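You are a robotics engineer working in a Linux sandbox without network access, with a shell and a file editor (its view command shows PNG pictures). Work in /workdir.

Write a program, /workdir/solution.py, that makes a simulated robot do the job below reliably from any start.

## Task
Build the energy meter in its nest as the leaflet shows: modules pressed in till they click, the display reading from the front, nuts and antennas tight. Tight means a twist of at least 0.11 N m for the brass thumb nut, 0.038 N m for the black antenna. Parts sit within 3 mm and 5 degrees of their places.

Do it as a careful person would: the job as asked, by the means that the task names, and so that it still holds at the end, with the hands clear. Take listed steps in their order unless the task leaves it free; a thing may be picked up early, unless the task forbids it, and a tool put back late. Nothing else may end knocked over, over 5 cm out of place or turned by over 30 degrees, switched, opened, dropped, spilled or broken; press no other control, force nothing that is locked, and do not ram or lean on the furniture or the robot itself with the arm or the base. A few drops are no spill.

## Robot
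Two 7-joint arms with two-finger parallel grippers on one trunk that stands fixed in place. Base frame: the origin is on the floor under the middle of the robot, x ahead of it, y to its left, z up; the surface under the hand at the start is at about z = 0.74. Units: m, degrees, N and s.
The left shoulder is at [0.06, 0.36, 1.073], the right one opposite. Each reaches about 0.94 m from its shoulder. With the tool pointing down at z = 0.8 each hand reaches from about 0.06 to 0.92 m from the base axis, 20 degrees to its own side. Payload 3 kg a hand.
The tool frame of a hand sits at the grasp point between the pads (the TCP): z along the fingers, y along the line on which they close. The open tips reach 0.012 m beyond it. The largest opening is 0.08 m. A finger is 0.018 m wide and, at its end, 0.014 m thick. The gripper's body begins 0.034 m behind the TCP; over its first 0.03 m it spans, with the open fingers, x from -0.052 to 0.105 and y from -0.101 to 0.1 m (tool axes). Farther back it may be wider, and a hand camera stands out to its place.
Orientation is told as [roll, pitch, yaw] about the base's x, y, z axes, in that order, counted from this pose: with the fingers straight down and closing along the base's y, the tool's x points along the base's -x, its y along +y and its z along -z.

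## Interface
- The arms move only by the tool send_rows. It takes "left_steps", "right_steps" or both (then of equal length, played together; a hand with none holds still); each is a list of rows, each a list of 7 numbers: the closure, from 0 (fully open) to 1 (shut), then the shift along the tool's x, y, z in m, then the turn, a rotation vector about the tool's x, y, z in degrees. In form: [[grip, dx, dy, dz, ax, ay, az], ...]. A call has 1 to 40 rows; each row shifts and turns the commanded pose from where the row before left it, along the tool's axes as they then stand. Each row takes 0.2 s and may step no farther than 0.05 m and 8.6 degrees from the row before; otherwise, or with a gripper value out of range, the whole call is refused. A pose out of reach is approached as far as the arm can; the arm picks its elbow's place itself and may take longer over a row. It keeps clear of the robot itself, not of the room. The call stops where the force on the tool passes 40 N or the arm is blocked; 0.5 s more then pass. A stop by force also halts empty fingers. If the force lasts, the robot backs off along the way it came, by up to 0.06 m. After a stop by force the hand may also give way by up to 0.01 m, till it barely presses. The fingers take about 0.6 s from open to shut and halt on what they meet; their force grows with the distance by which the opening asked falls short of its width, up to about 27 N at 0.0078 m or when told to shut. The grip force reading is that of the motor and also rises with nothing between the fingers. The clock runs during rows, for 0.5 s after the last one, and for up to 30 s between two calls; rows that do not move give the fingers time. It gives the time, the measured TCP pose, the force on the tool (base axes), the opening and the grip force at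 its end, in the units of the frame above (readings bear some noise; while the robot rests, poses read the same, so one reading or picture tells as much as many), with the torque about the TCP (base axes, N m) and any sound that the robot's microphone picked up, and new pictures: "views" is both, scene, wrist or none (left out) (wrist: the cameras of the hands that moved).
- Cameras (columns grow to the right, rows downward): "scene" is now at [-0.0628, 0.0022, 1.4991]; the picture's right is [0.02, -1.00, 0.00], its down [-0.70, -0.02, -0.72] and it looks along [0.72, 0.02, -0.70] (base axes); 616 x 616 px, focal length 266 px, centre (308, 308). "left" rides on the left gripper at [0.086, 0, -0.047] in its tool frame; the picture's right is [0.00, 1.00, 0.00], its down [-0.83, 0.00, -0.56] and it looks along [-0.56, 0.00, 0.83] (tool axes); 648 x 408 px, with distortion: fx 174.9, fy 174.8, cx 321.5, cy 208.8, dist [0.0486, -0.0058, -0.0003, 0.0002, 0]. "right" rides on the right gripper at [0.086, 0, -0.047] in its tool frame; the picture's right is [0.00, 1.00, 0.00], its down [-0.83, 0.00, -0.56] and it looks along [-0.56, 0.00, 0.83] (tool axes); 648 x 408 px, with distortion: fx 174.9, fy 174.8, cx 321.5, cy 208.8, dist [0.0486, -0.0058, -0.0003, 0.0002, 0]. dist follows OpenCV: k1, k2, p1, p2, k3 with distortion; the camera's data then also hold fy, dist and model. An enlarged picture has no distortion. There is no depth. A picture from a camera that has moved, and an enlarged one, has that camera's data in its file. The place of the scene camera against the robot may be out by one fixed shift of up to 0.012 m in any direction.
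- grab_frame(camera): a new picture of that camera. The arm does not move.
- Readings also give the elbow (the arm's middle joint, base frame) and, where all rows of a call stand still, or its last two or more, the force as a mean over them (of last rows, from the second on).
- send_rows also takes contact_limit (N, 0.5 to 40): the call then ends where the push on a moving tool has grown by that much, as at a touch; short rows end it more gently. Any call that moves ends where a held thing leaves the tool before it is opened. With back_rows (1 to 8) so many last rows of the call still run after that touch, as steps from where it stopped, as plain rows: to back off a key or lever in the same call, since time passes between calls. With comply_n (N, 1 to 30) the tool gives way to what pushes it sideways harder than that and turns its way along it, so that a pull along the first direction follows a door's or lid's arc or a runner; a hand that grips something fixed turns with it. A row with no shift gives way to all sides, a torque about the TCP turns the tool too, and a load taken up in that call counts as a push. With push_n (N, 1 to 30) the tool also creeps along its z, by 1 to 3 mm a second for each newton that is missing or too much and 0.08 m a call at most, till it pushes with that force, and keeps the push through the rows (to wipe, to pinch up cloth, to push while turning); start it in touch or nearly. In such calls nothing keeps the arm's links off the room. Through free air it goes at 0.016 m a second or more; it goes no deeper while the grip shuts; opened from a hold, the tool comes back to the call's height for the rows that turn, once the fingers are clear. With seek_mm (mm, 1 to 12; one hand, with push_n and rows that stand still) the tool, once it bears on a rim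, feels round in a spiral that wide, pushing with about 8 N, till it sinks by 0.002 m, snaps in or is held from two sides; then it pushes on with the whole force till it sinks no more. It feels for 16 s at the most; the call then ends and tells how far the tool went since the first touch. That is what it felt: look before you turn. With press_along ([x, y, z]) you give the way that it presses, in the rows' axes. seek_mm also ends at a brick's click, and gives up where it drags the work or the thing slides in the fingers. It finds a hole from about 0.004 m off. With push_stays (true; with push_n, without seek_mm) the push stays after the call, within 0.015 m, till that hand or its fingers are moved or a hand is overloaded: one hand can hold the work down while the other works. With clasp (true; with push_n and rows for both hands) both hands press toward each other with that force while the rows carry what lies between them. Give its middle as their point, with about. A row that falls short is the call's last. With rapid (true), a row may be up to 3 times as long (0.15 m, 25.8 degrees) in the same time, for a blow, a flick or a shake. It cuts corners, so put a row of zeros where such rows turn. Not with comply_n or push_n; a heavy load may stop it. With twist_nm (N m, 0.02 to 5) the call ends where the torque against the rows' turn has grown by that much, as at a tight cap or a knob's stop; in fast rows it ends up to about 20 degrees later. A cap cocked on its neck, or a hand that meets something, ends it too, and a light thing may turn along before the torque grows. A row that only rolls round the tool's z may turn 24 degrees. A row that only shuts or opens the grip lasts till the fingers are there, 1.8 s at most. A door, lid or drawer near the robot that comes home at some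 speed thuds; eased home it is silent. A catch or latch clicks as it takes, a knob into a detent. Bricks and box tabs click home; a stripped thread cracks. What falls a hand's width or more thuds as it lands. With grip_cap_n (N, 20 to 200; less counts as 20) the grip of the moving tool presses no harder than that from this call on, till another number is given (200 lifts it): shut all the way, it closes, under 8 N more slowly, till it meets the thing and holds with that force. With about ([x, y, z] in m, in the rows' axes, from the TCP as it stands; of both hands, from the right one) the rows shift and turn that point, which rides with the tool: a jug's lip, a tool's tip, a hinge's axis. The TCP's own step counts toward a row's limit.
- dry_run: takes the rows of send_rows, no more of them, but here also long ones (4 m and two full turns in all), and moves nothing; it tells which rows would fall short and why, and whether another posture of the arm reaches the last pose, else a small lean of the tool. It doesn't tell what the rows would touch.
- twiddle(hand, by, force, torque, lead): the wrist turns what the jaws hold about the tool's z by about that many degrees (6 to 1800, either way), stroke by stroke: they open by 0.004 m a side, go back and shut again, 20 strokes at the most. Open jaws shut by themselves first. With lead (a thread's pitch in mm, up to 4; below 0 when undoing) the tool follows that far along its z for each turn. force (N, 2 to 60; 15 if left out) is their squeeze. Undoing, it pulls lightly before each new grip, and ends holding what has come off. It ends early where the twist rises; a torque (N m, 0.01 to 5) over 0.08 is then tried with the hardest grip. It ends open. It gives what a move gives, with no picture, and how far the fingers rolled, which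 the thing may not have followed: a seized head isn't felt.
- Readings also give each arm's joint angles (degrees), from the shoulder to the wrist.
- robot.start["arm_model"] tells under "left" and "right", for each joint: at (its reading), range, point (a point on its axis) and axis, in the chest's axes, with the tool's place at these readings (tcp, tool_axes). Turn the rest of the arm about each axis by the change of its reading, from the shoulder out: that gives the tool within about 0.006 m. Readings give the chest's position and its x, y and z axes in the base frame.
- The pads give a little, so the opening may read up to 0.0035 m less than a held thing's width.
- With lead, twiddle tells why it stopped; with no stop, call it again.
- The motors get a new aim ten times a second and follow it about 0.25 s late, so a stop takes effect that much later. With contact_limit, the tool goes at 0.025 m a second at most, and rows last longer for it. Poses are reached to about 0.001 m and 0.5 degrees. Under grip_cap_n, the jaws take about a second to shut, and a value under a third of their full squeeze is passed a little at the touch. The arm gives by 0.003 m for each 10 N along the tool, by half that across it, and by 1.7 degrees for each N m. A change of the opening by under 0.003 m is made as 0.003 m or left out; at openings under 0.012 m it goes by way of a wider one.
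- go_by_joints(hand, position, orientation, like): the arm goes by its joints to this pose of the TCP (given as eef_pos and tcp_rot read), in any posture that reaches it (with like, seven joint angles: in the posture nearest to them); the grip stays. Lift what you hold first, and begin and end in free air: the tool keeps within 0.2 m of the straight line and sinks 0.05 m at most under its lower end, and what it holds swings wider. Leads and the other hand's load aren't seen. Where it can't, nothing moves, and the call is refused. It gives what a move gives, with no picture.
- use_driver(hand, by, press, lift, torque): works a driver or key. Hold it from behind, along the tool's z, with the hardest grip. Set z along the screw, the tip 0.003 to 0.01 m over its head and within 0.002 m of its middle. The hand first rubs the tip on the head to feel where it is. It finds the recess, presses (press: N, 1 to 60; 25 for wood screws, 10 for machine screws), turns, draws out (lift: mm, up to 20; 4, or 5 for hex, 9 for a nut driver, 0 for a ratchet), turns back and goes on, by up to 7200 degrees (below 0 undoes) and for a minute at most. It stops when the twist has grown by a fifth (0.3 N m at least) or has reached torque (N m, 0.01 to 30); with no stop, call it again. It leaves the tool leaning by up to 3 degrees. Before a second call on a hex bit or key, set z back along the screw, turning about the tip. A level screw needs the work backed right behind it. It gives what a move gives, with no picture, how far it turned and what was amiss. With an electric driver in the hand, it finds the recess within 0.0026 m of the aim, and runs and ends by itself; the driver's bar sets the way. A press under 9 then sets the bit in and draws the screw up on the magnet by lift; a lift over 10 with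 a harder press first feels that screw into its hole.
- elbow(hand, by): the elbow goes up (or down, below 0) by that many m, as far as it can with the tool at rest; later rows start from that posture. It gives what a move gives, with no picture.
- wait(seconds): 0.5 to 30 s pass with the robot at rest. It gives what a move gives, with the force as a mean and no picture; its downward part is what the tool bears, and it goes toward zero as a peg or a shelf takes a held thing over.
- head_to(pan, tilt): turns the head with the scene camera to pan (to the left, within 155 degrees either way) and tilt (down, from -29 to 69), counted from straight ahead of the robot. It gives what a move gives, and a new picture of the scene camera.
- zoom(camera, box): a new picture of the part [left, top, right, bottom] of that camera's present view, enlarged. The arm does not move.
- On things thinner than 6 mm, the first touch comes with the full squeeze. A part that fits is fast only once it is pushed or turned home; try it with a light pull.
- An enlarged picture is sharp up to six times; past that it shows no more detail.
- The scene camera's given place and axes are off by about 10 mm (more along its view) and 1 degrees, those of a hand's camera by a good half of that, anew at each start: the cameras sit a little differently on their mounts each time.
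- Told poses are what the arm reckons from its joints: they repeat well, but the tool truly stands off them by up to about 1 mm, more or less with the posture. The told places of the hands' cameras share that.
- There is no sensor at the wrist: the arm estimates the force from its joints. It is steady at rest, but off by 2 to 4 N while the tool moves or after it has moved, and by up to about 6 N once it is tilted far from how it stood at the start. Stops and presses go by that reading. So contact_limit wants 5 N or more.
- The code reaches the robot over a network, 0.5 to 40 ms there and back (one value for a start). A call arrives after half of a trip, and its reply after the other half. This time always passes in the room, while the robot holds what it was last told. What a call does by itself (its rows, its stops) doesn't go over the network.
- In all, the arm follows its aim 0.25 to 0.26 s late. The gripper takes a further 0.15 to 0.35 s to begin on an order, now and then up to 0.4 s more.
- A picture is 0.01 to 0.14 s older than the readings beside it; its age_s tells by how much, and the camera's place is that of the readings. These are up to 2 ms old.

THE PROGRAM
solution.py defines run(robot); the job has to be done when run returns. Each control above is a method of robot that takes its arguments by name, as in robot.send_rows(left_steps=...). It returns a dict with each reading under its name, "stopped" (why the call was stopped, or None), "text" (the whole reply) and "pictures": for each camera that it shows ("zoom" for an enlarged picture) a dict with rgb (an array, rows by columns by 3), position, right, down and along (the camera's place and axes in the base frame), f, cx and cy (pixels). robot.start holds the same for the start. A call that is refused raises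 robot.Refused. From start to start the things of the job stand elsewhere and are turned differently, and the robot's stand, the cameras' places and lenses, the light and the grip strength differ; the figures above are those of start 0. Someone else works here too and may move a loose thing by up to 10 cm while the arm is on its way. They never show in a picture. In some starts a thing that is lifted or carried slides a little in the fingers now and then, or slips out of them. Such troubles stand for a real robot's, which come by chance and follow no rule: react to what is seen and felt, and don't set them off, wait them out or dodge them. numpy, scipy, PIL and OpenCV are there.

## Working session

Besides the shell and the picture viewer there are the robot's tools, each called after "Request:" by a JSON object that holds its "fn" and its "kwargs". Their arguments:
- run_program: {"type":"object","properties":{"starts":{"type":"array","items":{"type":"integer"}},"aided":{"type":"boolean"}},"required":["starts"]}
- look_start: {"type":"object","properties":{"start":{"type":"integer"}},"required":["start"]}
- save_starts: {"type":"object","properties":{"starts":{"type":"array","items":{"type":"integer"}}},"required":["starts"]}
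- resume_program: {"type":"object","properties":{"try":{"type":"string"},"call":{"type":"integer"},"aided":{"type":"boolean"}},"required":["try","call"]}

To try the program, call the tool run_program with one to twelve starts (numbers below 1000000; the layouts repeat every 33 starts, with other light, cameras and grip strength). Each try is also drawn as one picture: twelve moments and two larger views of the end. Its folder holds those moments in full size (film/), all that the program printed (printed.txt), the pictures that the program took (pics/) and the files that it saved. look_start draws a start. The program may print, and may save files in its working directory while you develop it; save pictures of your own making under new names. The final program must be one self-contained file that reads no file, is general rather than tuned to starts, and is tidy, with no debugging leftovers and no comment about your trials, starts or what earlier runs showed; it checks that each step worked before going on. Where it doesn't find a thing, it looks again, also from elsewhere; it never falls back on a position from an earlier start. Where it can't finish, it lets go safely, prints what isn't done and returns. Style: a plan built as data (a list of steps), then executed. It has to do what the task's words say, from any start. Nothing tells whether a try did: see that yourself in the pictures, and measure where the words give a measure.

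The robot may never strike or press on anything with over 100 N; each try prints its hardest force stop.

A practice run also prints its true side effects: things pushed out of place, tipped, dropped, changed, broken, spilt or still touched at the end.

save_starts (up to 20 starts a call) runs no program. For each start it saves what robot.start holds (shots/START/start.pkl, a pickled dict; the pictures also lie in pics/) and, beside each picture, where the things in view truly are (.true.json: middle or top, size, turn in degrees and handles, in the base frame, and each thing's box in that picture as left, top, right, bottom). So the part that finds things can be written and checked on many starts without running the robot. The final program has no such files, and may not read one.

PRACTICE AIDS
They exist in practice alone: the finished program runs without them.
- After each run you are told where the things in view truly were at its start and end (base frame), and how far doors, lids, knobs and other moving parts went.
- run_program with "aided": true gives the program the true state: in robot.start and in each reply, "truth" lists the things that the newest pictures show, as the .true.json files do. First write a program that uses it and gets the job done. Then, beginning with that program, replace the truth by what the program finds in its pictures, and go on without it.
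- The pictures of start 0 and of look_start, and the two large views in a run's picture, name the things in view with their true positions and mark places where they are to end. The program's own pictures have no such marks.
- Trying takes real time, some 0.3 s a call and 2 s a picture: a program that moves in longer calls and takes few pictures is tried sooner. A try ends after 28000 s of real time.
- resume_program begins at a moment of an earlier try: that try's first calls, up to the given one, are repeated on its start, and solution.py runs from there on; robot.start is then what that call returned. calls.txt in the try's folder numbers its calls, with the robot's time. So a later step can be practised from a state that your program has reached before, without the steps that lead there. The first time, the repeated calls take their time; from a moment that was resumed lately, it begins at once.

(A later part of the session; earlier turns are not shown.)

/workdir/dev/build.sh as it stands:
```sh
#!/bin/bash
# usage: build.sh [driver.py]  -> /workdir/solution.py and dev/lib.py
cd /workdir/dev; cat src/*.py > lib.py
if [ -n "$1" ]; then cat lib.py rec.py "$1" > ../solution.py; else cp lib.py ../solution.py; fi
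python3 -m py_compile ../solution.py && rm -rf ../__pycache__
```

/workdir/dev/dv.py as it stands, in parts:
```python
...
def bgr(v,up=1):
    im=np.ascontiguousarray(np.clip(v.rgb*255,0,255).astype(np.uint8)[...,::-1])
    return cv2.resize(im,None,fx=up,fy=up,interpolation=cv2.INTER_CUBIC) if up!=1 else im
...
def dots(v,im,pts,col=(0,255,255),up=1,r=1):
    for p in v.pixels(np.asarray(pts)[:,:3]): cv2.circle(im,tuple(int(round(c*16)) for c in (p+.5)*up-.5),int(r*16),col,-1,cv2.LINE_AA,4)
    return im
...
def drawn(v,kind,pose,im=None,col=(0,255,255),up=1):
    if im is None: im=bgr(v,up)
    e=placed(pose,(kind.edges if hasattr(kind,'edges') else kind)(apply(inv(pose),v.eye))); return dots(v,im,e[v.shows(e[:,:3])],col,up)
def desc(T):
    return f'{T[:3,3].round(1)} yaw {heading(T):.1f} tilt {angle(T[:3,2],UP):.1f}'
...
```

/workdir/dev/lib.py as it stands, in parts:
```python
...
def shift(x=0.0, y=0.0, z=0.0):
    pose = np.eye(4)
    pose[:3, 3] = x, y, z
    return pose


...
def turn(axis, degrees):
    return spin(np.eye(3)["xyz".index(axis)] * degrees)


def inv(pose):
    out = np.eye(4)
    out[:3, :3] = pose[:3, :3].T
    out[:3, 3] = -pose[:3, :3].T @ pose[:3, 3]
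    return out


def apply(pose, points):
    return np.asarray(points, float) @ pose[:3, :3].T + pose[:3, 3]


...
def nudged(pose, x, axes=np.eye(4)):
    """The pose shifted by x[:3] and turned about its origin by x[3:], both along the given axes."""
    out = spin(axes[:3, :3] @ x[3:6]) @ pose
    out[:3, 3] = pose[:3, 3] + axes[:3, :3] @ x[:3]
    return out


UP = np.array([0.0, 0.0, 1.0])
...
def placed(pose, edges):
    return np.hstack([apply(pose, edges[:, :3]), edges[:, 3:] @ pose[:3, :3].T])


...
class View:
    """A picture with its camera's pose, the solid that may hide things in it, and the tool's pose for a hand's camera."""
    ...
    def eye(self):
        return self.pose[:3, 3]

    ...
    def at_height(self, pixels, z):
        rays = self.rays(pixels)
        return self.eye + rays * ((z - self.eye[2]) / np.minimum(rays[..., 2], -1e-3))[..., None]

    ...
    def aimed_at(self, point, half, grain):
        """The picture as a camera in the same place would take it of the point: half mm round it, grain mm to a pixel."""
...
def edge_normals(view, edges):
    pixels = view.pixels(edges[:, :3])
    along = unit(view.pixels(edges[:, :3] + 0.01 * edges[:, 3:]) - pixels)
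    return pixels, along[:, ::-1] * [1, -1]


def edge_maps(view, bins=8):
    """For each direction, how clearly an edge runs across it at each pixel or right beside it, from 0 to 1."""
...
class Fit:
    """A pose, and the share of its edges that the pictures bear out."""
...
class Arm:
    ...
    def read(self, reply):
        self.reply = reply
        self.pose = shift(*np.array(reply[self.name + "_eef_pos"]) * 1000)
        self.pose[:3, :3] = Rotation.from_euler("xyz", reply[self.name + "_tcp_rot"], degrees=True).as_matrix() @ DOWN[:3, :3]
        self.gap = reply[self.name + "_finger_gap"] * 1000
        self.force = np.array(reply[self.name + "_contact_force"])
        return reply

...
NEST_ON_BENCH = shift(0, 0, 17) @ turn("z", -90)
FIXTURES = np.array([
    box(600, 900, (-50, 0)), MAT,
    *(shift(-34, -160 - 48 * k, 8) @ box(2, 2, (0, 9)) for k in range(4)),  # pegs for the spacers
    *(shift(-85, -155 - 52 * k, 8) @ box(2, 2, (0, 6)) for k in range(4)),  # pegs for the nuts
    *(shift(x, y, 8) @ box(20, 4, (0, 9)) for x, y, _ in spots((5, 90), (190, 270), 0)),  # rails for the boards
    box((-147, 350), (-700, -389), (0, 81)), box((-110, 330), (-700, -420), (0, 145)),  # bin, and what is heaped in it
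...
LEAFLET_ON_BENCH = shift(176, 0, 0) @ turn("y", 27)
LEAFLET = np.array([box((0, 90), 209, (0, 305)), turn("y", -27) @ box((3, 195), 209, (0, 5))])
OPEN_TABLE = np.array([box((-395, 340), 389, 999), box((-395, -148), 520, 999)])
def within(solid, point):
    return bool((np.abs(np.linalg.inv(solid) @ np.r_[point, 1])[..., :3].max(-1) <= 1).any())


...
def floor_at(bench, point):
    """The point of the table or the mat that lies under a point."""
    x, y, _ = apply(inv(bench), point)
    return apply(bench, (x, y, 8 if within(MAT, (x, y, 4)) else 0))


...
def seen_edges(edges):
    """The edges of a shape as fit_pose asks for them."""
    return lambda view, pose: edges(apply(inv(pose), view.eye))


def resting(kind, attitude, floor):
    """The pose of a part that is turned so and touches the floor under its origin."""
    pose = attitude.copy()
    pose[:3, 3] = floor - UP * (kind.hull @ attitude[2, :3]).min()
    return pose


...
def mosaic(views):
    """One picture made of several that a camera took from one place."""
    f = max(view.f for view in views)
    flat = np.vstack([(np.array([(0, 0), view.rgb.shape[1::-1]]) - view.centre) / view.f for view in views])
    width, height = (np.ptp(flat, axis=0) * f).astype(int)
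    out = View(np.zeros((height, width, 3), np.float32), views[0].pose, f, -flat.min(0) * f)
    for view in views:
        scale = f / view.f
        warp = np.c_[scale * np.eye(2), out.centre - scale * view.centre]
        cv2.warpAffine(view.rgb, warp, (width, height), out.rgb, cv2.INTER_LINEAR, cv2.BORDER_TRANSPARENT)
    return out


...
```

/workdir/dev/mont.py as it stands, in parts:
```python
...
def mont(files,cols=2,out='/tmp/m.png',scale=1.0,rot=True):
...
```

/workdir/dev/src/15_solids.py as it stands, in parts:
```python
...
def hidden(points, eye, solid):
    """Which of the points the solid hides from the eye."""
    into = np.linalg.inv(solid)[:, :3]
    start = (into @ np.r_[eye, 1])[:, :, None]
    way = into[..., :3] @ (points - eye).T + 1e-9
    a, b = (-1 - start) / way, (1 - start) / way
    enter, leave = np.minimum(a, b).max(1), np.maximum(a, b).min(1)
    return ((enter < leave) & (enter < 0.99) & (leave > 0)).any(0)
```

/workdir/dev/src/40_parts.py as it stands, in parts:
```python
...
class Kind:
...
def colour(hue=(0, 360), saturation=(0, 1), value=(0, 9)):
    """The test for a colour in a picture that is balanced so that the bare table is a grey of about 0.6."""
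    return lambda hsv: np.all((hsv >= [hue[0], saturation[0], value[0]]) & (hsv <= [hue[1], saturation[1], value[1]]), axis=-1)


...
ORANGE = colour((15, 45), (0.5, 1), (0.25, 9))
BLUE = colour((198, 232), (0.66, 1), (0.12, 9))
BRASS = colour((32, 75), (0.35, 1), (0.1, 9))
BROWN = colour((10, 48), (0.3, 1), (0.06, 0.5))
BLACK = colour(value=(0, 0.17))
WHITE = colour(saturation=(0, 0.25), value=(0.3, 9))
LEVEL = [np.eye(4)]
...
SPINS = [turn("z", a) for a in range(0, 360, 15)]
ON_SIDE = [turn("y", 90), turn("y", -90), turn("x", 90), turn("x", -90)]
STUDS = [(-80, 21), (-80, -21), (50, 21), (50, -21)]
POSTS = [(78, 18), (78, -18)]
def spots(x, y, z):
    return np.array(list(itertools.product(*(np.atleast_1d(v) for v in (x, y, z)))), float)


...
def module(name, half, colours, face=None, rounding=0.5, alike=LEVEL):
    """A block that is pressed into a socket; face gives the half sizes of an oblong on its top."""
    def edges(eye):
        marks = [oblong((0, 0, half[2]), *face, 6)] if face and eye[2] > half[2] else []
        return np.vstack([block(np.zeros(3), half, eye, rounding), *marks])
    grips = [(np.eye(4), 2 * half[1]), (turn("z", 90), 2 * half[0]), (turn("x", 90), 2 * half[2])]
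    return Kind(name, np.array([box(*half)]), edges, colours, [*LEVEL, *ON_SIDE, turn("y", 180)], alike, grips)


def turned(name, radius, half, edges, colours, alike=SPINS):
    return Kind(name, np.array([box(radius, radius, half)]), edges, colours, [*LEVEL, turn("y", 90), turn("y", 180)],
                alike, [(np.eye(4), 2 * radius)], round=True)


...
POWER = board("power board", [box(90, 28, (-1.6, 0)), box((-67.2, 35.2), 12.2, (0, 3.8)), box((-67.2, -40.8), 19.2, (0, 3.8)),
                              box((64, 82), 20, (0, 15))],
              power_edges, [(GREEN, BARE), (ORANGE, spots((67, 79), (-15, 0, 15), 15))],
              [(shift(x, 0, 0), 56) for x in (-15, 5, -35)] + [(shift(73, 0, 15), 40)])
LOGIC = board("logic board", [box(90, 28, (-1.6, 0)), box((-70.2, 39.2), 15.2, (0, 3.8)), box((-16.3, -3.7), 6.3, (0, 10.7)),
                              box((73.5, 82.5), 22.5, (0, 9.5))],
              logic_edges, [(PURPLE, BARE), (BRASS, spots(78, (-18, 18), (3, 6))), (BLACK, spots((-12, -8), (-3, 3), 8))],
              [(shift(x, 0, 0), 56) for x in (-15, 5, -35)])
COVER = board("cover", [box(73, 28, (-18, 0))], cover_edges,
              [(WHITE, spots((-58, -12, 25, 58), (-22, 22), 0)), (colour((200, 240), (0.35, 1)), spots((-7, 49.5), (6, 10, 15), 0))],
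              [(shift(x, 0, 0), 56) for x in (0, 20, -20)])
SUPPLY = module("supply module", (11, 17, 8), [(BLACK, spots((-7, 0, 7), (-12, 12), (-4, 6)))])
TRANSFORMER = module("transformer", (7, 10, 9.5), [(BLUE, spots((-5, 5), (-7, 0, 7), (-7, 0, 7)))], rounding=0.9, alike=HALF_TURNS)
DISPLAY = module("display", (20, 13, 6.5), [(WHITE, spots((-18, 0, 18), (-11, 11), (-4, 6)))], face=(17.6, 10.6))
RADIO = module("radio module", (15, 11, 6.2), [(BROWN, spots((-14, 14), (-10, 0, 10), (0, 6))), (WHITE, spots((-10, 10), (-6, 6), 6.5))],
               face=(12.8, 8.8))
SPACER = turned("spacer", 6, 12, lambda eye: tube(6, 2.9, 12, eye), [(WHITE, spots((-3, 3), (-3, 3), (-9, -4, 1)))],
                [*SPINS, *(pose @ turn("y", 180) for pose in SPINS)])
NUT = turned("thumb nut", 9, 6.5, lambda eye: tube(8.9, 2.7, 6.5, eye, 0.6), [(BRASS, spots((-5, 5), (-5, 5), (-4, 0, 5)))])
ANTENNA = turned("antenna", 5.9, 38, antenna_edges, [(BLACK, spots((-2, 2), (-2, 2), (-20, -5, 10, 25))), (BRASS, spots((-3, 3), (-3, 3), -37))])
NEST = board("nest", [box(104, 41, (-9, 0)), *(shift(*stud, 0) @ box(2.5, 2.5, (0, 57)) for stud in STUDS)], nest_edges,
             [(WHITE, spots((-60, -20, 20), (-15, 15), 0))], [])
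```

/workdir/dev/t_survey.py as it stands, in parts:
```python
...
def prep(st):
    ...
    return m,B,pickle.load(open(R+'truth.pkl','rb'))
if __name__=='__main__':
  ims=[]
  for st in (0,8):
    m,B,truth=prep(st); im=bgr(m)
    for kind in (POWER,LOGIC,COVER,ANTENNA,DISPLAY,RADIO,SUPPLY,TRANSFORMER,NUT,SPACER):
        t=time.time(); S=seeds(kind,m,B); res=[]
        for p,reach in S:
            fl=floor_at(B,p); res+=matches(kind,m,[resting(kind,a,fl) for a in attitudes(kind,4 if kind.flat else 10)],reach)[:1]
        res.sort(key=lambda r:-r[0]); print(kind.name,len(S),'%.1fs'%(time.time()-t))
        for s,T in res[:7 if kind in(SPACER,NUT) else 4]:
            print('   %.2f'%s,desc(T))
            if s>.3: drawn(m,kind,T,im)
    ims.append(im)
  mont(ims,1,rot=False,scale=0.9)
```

View /tmp/m.png

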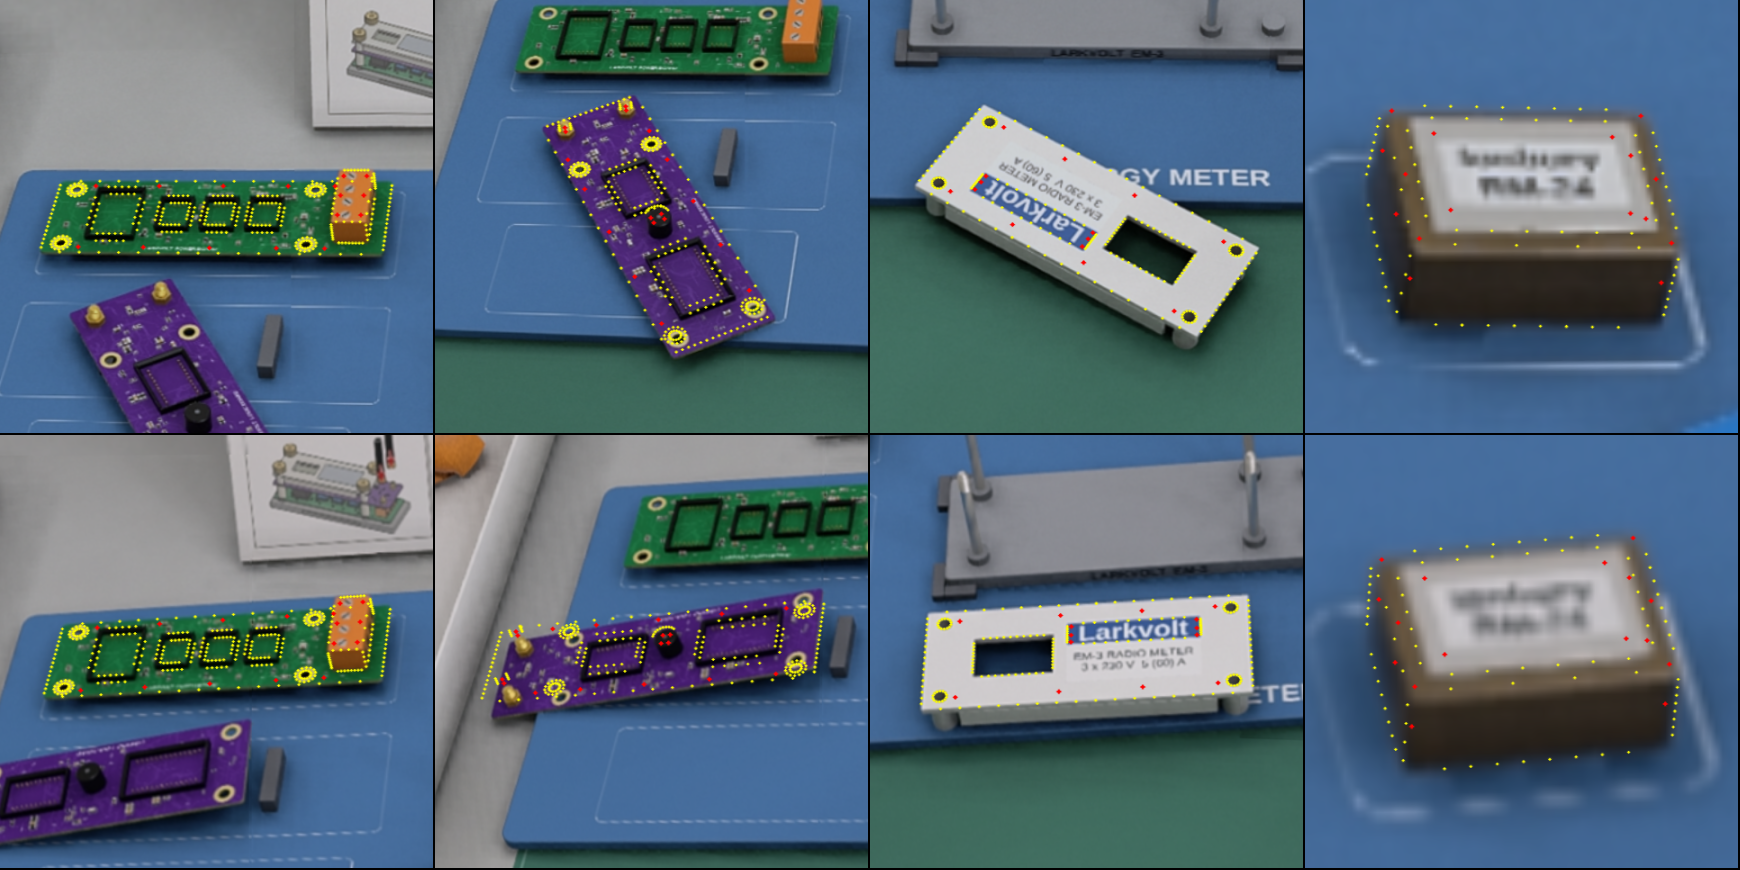

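```bash
cd /workdir/dev; cat > src/50_finding.py <<'EOF'
# ---------------------------------------------------------------- finding things in pictures

def seen_edges(edges):
    """The edges of a shape as fit_pose asks for them."""
    return lambda view, pose: edges(apply(inv(pose), view.eye))


def resting(kind, attitude, floor):
    """The pose of a part that is turned so and touches the floor under its origin."""
    pose = attitude.copy()
    pose[:3, 3] = floor - UP * (kind.hull @ attitude[2, :3]).min()
    return pose


class Matcher:
    """Slides a part's outline and colours over a picture, up to reach mm from a place."""

    def __init__(self, kind, view, centre, reach):
        self.kind, self.grain = kind, max(0.6, kind.radius / 36)
        self.step = np.degrees(2.5 * self.grain / kind.radius)
        self.patch = view.aimed_at(centre, reach + 1.3 * kind.radius + 6, self.grain)
        self.slack = int(reach / self.grain)
        self.hsv = cv2.cvtColor(self.patch.rgb, cv2.COLOR_RGB2HSV)
        self.tints = [test(self.hsv) for test, _ in kind.colours]

    @cached_property
    def windows(self):
        layers = np.concatenate([edge_maps(self.patch), self.tints], dtype=np.float32)
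        return np.lib.stride_tricks.sliding_window_view(layers, 2 * (2 * self.slack + 1,), (1, 2))

    def gather(self, layer, pixels):
        column, row = np.clip(np.rint(pixels).astype(int) - self.slack, 0, self.windows.shape[1] - 1).T
        return self.windows[layer, row, column].mean(0)

    def match(self, pose):
        """The best place for a part that is turned so and lies that high."""
        patch = self.patch
        pixels, normals = edge_normals(patch, placed(pose, self.kind.edges(apply(inv(pose), patch.eye))))
        score = self.gather(np.rint(np.arctan2(normals[:, 1], normals[:, 0]) * 8 / np.pi).astype(int) % 8, pixels)
        tint = [self.gather(8 + i, patch.pixels(apply(pose, points))) for i, (_, points) in enumerate(self.kind.colours)]
        score = score * (0.15 + 0.85 * tint[0]) * (0.5 + 0.5 * np.mean(tint, axis=0))
        row, column = np.unravel_index(score.argmax(), score.shape)
        found = pose.copy()
        found[:3, 3] = patch.at_height(patch.pixels(pose[:3, 3]) + [column - self.slack, row - self.slack], pose[2, 3])
        return Fit(found, float(score.max()))

    def level(self, floor):
        """The best match for each way in which the part can rest on a level floor."""
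        kind, out = self.kind, []
        for rest in kind.rests:
            period = 1 if kind.round and rest[2, 2] > 0.9 else 360 if kind.round or kind.flat else 180
            poses = [resting(kind, turn("z", yaw) @ rest, floor) for yaw in np.arange(0, period, 1.5 * self.step)]
            for pose in poses:
                pose[:3, 3] = self.patch.at_height(self.patch.centre, pose[2, 3])
            out.append(best(map(self.match, poses)))
        return out

    def tilted(self, fit):
        """Improve a match by tipping and lifting the part."""
        steps = np.array(list(itertools.product((0,), (0,), *4 * [(-1, 0, 1)]))) * [0, 0, 0.06 * self.kind.radius, 1.5, 1.5, 1]
        for size in (1, 1, 0.5):
            fit = best(self.match(nudged(fit.pose, size * step * np.repeat([1, self.step], 3))) for step in steps)
        return fit


def best(fits):
    return max(fits, key=lambda fit: fit.share)


def mosaic(views):
    """One picture made of several that a camera took from one place."""
    f = max(view.f for view in views)
    flat = np.vstack([(np.array([(0, 0), view.rgb.shape[1::-1]]) - view.centre) / view.f for view in views])
    width, height = (np.ptp(flat, axis=0) * f).astype(int)
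    out = View(np.zeros((height, width, 3), np.float32), views[0].pose, f, -flat.min(0) * f)
    for view in views:
        scale = f / view.f
        warp = np.c_[scale * np.eye(2), out.centre - scale * view.centre]
        cv2.warpAffine(view.rgb, warp, (width, height), out.rgb, cv2.INTER_LINEAR, cv2.BORDER_TRANSPARENT)
    return out


def blobs(view, height):
    """Points at that height where the picture differs from what lies round about, the plainest first."""
    middle = view.at_height(np.array(view.rgb.shape[1::-1]) / 2, height)
    shrink = min(0.8 / view.scale(middle), 1.0)
    small = cv2.resize(np.clip(view.tones * 14, 0, 255).astype(np.uint8), None, fx=shrink, fy=shrink, interpolation=cv2.INTER_AREA)
    odd = cv2.GaussianBlur(np.linalg.norm(small.astype(np.float32) - cv2.medianBlur(small, 41), axis=2), (0, 0), 3)
    rows, columns = np.nonzero((odd == ndimage.maximum_filter(odd, 9)) & (odd > 5))
    order = np.argsort(-odd[rows, columns])
    return view.at_height((np.c_[columns, rows][order] + 0.5) / shrink, height)


def detect(kind, view, bench, places, known):
    """The parts of a kind that the picture shows near the places, the likeliest first; known is a solid of other things."""
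    found, tried = [], np.empty((0, 3))
    reach = 1.1 * kind.radius + 2 if kind is not ANTENNA else 25
    for place in places[~hidden(places, view.eye, known)]:
        if within(bench @ OPEN_TABLE, place) and np.all(np.linalg.norm(tried - place, axis=1) > 0.5 * reach):
            tried = np.vstack([tried, place])
            matcher = Matcher(kind, view, place, reach)
            if all(tint.sum() * matcher.grain ** 2 > area for tint, area in zip(matcher.tints, (0.3 * kind.radius ** 2, 12))):
                fit = best(matcher.level(floor_at(bench, place)))
                if fit.share > 0.2:
                    found.append(best(Matcher(kind, view, fit.pose[:3, 3], 0.2 * kind.radius + 3).level(floor_at(bench, fit.pose[:3, 3]))))
    out = []
    for fit in sorted(found, key=lambda fit: -fit.share):
        if kind.flat and not out:
            fit = Matcher(kind, view, fit.pose[:3, 3], 20).tilted(fit)
        if not hidden(fit.pose[None, :3, 3], view.eye, known)[0]:
            out.append(fit)
            known = np.concatenate([known, fit.pose @ kind.solid])
    return out


EOF
python3 - <<'EOF'
s=open('src/40_parts.py').read()
s=s.replace("""[*LEVEL, *ON_SIDE, turn("y", 180)]""","""[*LEVEL, turn("y", 90), turn("x", 90)]""")
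s=s.replace("""[*LEVEL, turn("y", 90), turn("y", 180)]""","""[*LEVEL, turn("y", 90)]""")
s=s.replace("""ON_SIDE = [turn("y", 90), turn("y", -90), turn("x", 90), turn("x", -90)]\n""","")
s=s.replace("""[(BROWN, spots((-14, 14), (-10, 0, 10), (0, 6))), (WHITE, spots((-10, 10), (-6, 6), 6.5))],
               face=(12.8, 8.8))""","""[(lambda hsv: BROWN(hsv) | WHITE(hsv), spots((-11, 0, 11), (-7, 7), (-4, 4))),
                                                (BROWN, spots((-12, 12), (-8, 8), -4))], face=(12.8, 8.8))""")
s=s.replace("BROWN = colour((10, 48), (0.3, 1), (0.06, 0.5))","BROWN = colour((10, 48), (0.2, 1), (0.06, 0.55))")
s=s.replace("BLACK = colour(value=(0, 0.17))","BLACK = colour(value=(0, 0.2))")
s=s.replace("BLUE = colour((198, 232), (0.66, 1), (0.12, 9))","BLUE = colour((198, 232), (0.64, 1), (0.12, 9))")
open('src/40_parts.py','w').write(s)
s=open('src/15_solids.py').read()
s=s.replace("(enter < 0.99)","(enter < 1 - 1 / np.linalg.norm(points - eye, axis=1))")
open('src/15_solids.py','w').write(s)
EOF
./build.sh; python3 - <<'EOF'
s=open('/workdir/dev/t_survey.py').read()
s=s[:s.index("if __name__")]+'''
if __name__=='__main__':
  ims=[]
  for st in (0,8):
    m,B,truth=prep(st); im=bgr(m)
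    t=time.time(); P=blobs(m,B[2,3]+16); print(len(P),time.time()-t); dots(m,im,P,(0,0,255),r=3)
    known=np.concatenate([B@FIXTURES[2:],B@shift(0,20 if st else -20,0)@LEAFLET_ON_BENCH@LEAFLET,B@NEST_ON_BENCH@NEST.solid[:1]])
    for kind,n in ((POWER,1),(LOGIC,1),(COVER,1),(TRANSFORMER,3),(NUT,4),(ANTENNA,2),(SUPPLY,1),(DISPLAY,1),(RADIO,1),(SPACER,4)):
        t=time.time(); res=detect(kind,m,B,P,known); print(kind.name,'%.1fs'%(time.time()-t))
        for i,f in enumerate(res[:n+2]):
            print('   %.2f'%f.share,desc(f.pose))
            if i<n: drawn(m,kind,f.pose,im); known=np.concatenate([known,f.pose@kind.solid])
    ims.append(im)
  mont(ims,1,rot=False,scale=0.8)
'''
open('/workdir/dev/t_survey.py','w').write(s)
EOF
./p t_survey.py
```

```text
427 0.08164858818054199
power board 5.6s
   0.47 [734.5 222.3 755.3] yaw -89.4 tilt 4.1
logic board 4.2s
   0.49 [600.4 213.4 749.6] yaw 33.7 tilt 6.0
cover 7.4s
   0.75 [502.1  -1.3 760.4] yaw 59.9 tilt 4.2
   0.23 [219.9 -75.8 758. ] yaw -103.4 tilt 0.0
   0.23 [792.1 -58.  758. ] yaw -91.4 tilt 0.0
transformer 2.3s
   0.87 [ 541.7 -374.1  749.5] yaw 58.3 tilt 0.0
   0.80 [ 631.2 -285.5  755. ] yaw 116.7 tilt 90.0
   0.65 [782.   35.7 750. ] yaw 33.3 tilt 90.0
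   0.64 [772.9  35.3 758. ] yaw 33.3 tilt 90.0
thumb nut 0.8s
   0.69 [ 556.7 -320.4  754.5] yaw 0.0 tilt 0.0
   0.68 [ 557.4 -268.9  754.5] yaw 0.0 tilt 0.0
   0.63 [ 557.3 -164.7  754.5] yaw 0.0 tilt 0.0
   0.62 [ 557.4 -216.5  754.5] yaw 0.0 tilt 0.0
antenna 3.0s
   0.86 [740.7  18.1 786. ] yaw 0.0 tilt 0.0
   0.82 [741.2 -37.6 786. ] yaw 0.0 tilt 0.0
   0.57 [733.6 -37.  786. ] yaw 0.0 tilt 0.0
   0.29 [ 517.5 -120.5  745.9] yaw 89.5 tilt 90.0
supply module 6.1s
   0.89 [ 744.3 -175.1  756. ] yaw 89.5 tilt 0.0
   0.29 [ 306.3 -381.7  748. ] yaw 77.6 tilt 0.0
   0.19 [606.5 220.7 756. ] yaw 125.3 tilt 0.0
display 13.6s
   0.83 [ 671.2 -176.3  754.5] yaw 125.3 tilt 0.0
   0.58 [636.9 -83.9 761. ] yaw 89.5 tilt 90.0
   0.56 [637.6  77.6 761. ] yaw 0.0 tilt 90.0
radio module 4.4s
   0.73 [ 676.1 -264.5  754.2] yaw 85.5 tilt 0.0
   0.40 [839.  188.8 751. ] yaw 6.6 tilt 90.0
   0.34 [ 494.8 -168.   751. ] yaw 85.5 tilt 90.0
spacer 4.0s
   0.85 [ 710.1 -330.5  760. ] yaw 0.0 tilt 0.0
   0.81 [ 670.3 -351.5  760. ] yaw 0.0 tilt 0.0
   0.72 [ 830.6 -284.8  752. ] yaw 0.0 tilt 0.0
   0.69 [ 470.9 -211.1  752. ] yaw 0.0 tilt 0.0
   0.54 [ 495.8 -218.8  746. ] yaw 166.7 tilt 90.0
   0.48 [1017.6 -286.8  746. ] yaw -96.9 tilt 90.0
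434 0.06123208999633789
power board 5.2s
   0.46 [740.3 272.7 749.6] yaw -87.4 tilt 4.1
logic board 4.1s
   0.42 [640.6 329.9 755.3] yaw 93.5 tilt 6.0
cover 7.4s
   0.73 [552.7  67.2 766. ] yaw -89.4 tilt 3.0
   0.68 [553.9  67.9 766. ] yaw -91.4 tilt 0.0
   0.67 [553.5  68.3 766. ] yaw -91.4 tilt 0.0
transformer 2.6s
   0.88 [ 446.8 -277.3  747. ] yaw 75.0 tilt 90.0
   0.78 [ 594.  -247.8  755. ] yaw 125.0 tilt 90.0
   0.64 [801.3 -86.5 749.5] yaw 150.0 tilt 0.0
   0.19 [517.4  20.8 755. ] yaw 0.0 tilt 90.0
thumb nut 0.8s
   0.72 [ 557.6 -271.1  754.5] yaw 0.0 tilt 0.0
   0.70 [ 558.3 -168.   754.5] yaw 0.0 tilt 0.0
   0.69 [565.7 -96.9 754.5] yaw 0.0 tilt 0.0
   0.68 [ 558.  -219.   754.5] yaw 0.0 tilt 0.0
   0.15 [714.8 200.  757. ] yaw 90.2 tilt 90.0
antenna 2.7s
   0.85 [740.7  11.9 786. ] yaw 0.0 tilt 0.0
   0.80 [740.7  67.6 786. ] yaw 0.0 tilt 0.0
   0.21 [518.  -46.  745.9] yaw 89.5 tilt 90.0
   0.21 [ 756.8 -131.2  753.9] yaw 179.0 tilt 90.0
supply module 6.4s
   0.73 [ 739.5 -124.2  756. ] yaw 89.5 tilt 0.0
   0.33 [ 279.3 -314.2  748. ] yaw 71.6 tilt 0.0
   0.24 [797.6  85.  751. ] yaw 0.0 tilt 90.0
display 13.2s
   0.83 [ 677.1 -144.8  754.5] yaw 89.5 tilt 0.0
   0.63 [793.8  97.8 753. ] yaw 89.5 tilt 90.0
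   0.61 [796.2 -11.9 753. ] yaw 89.5 tilt 90.0
radio module 5.1s
   0.75 [ 676.5 -214.8  754.2] yaw 92.0 tilt 0.0
   0.46 [798.1   1.4 755. ] yaw 92.0 tilt 90.0
   0.45 [794.1  89.  755. ] yaw 0.0 tilt 90.0
spacer 4.1s
   0.84 [ 688.3 -276.1  760. ] yaw 0.0 tilt 0.0
   0.79 [ 783.8 -272.8  752. ] yaw 0.0 tilt 0.0
   0.78 [ 774.6 -269.7  760. ] yaw 0.0 tilt 0.0
   0.60 [ 764.6 -320.9  746. ] yaw -96.9 tilt 90.0
   0.58 [792.2  -4.4 746. ] yaw 87.7 tilt 90.0
   0.57 [ 656.  -339.7  746. ] yaw 157.9 tilt 90.0
```

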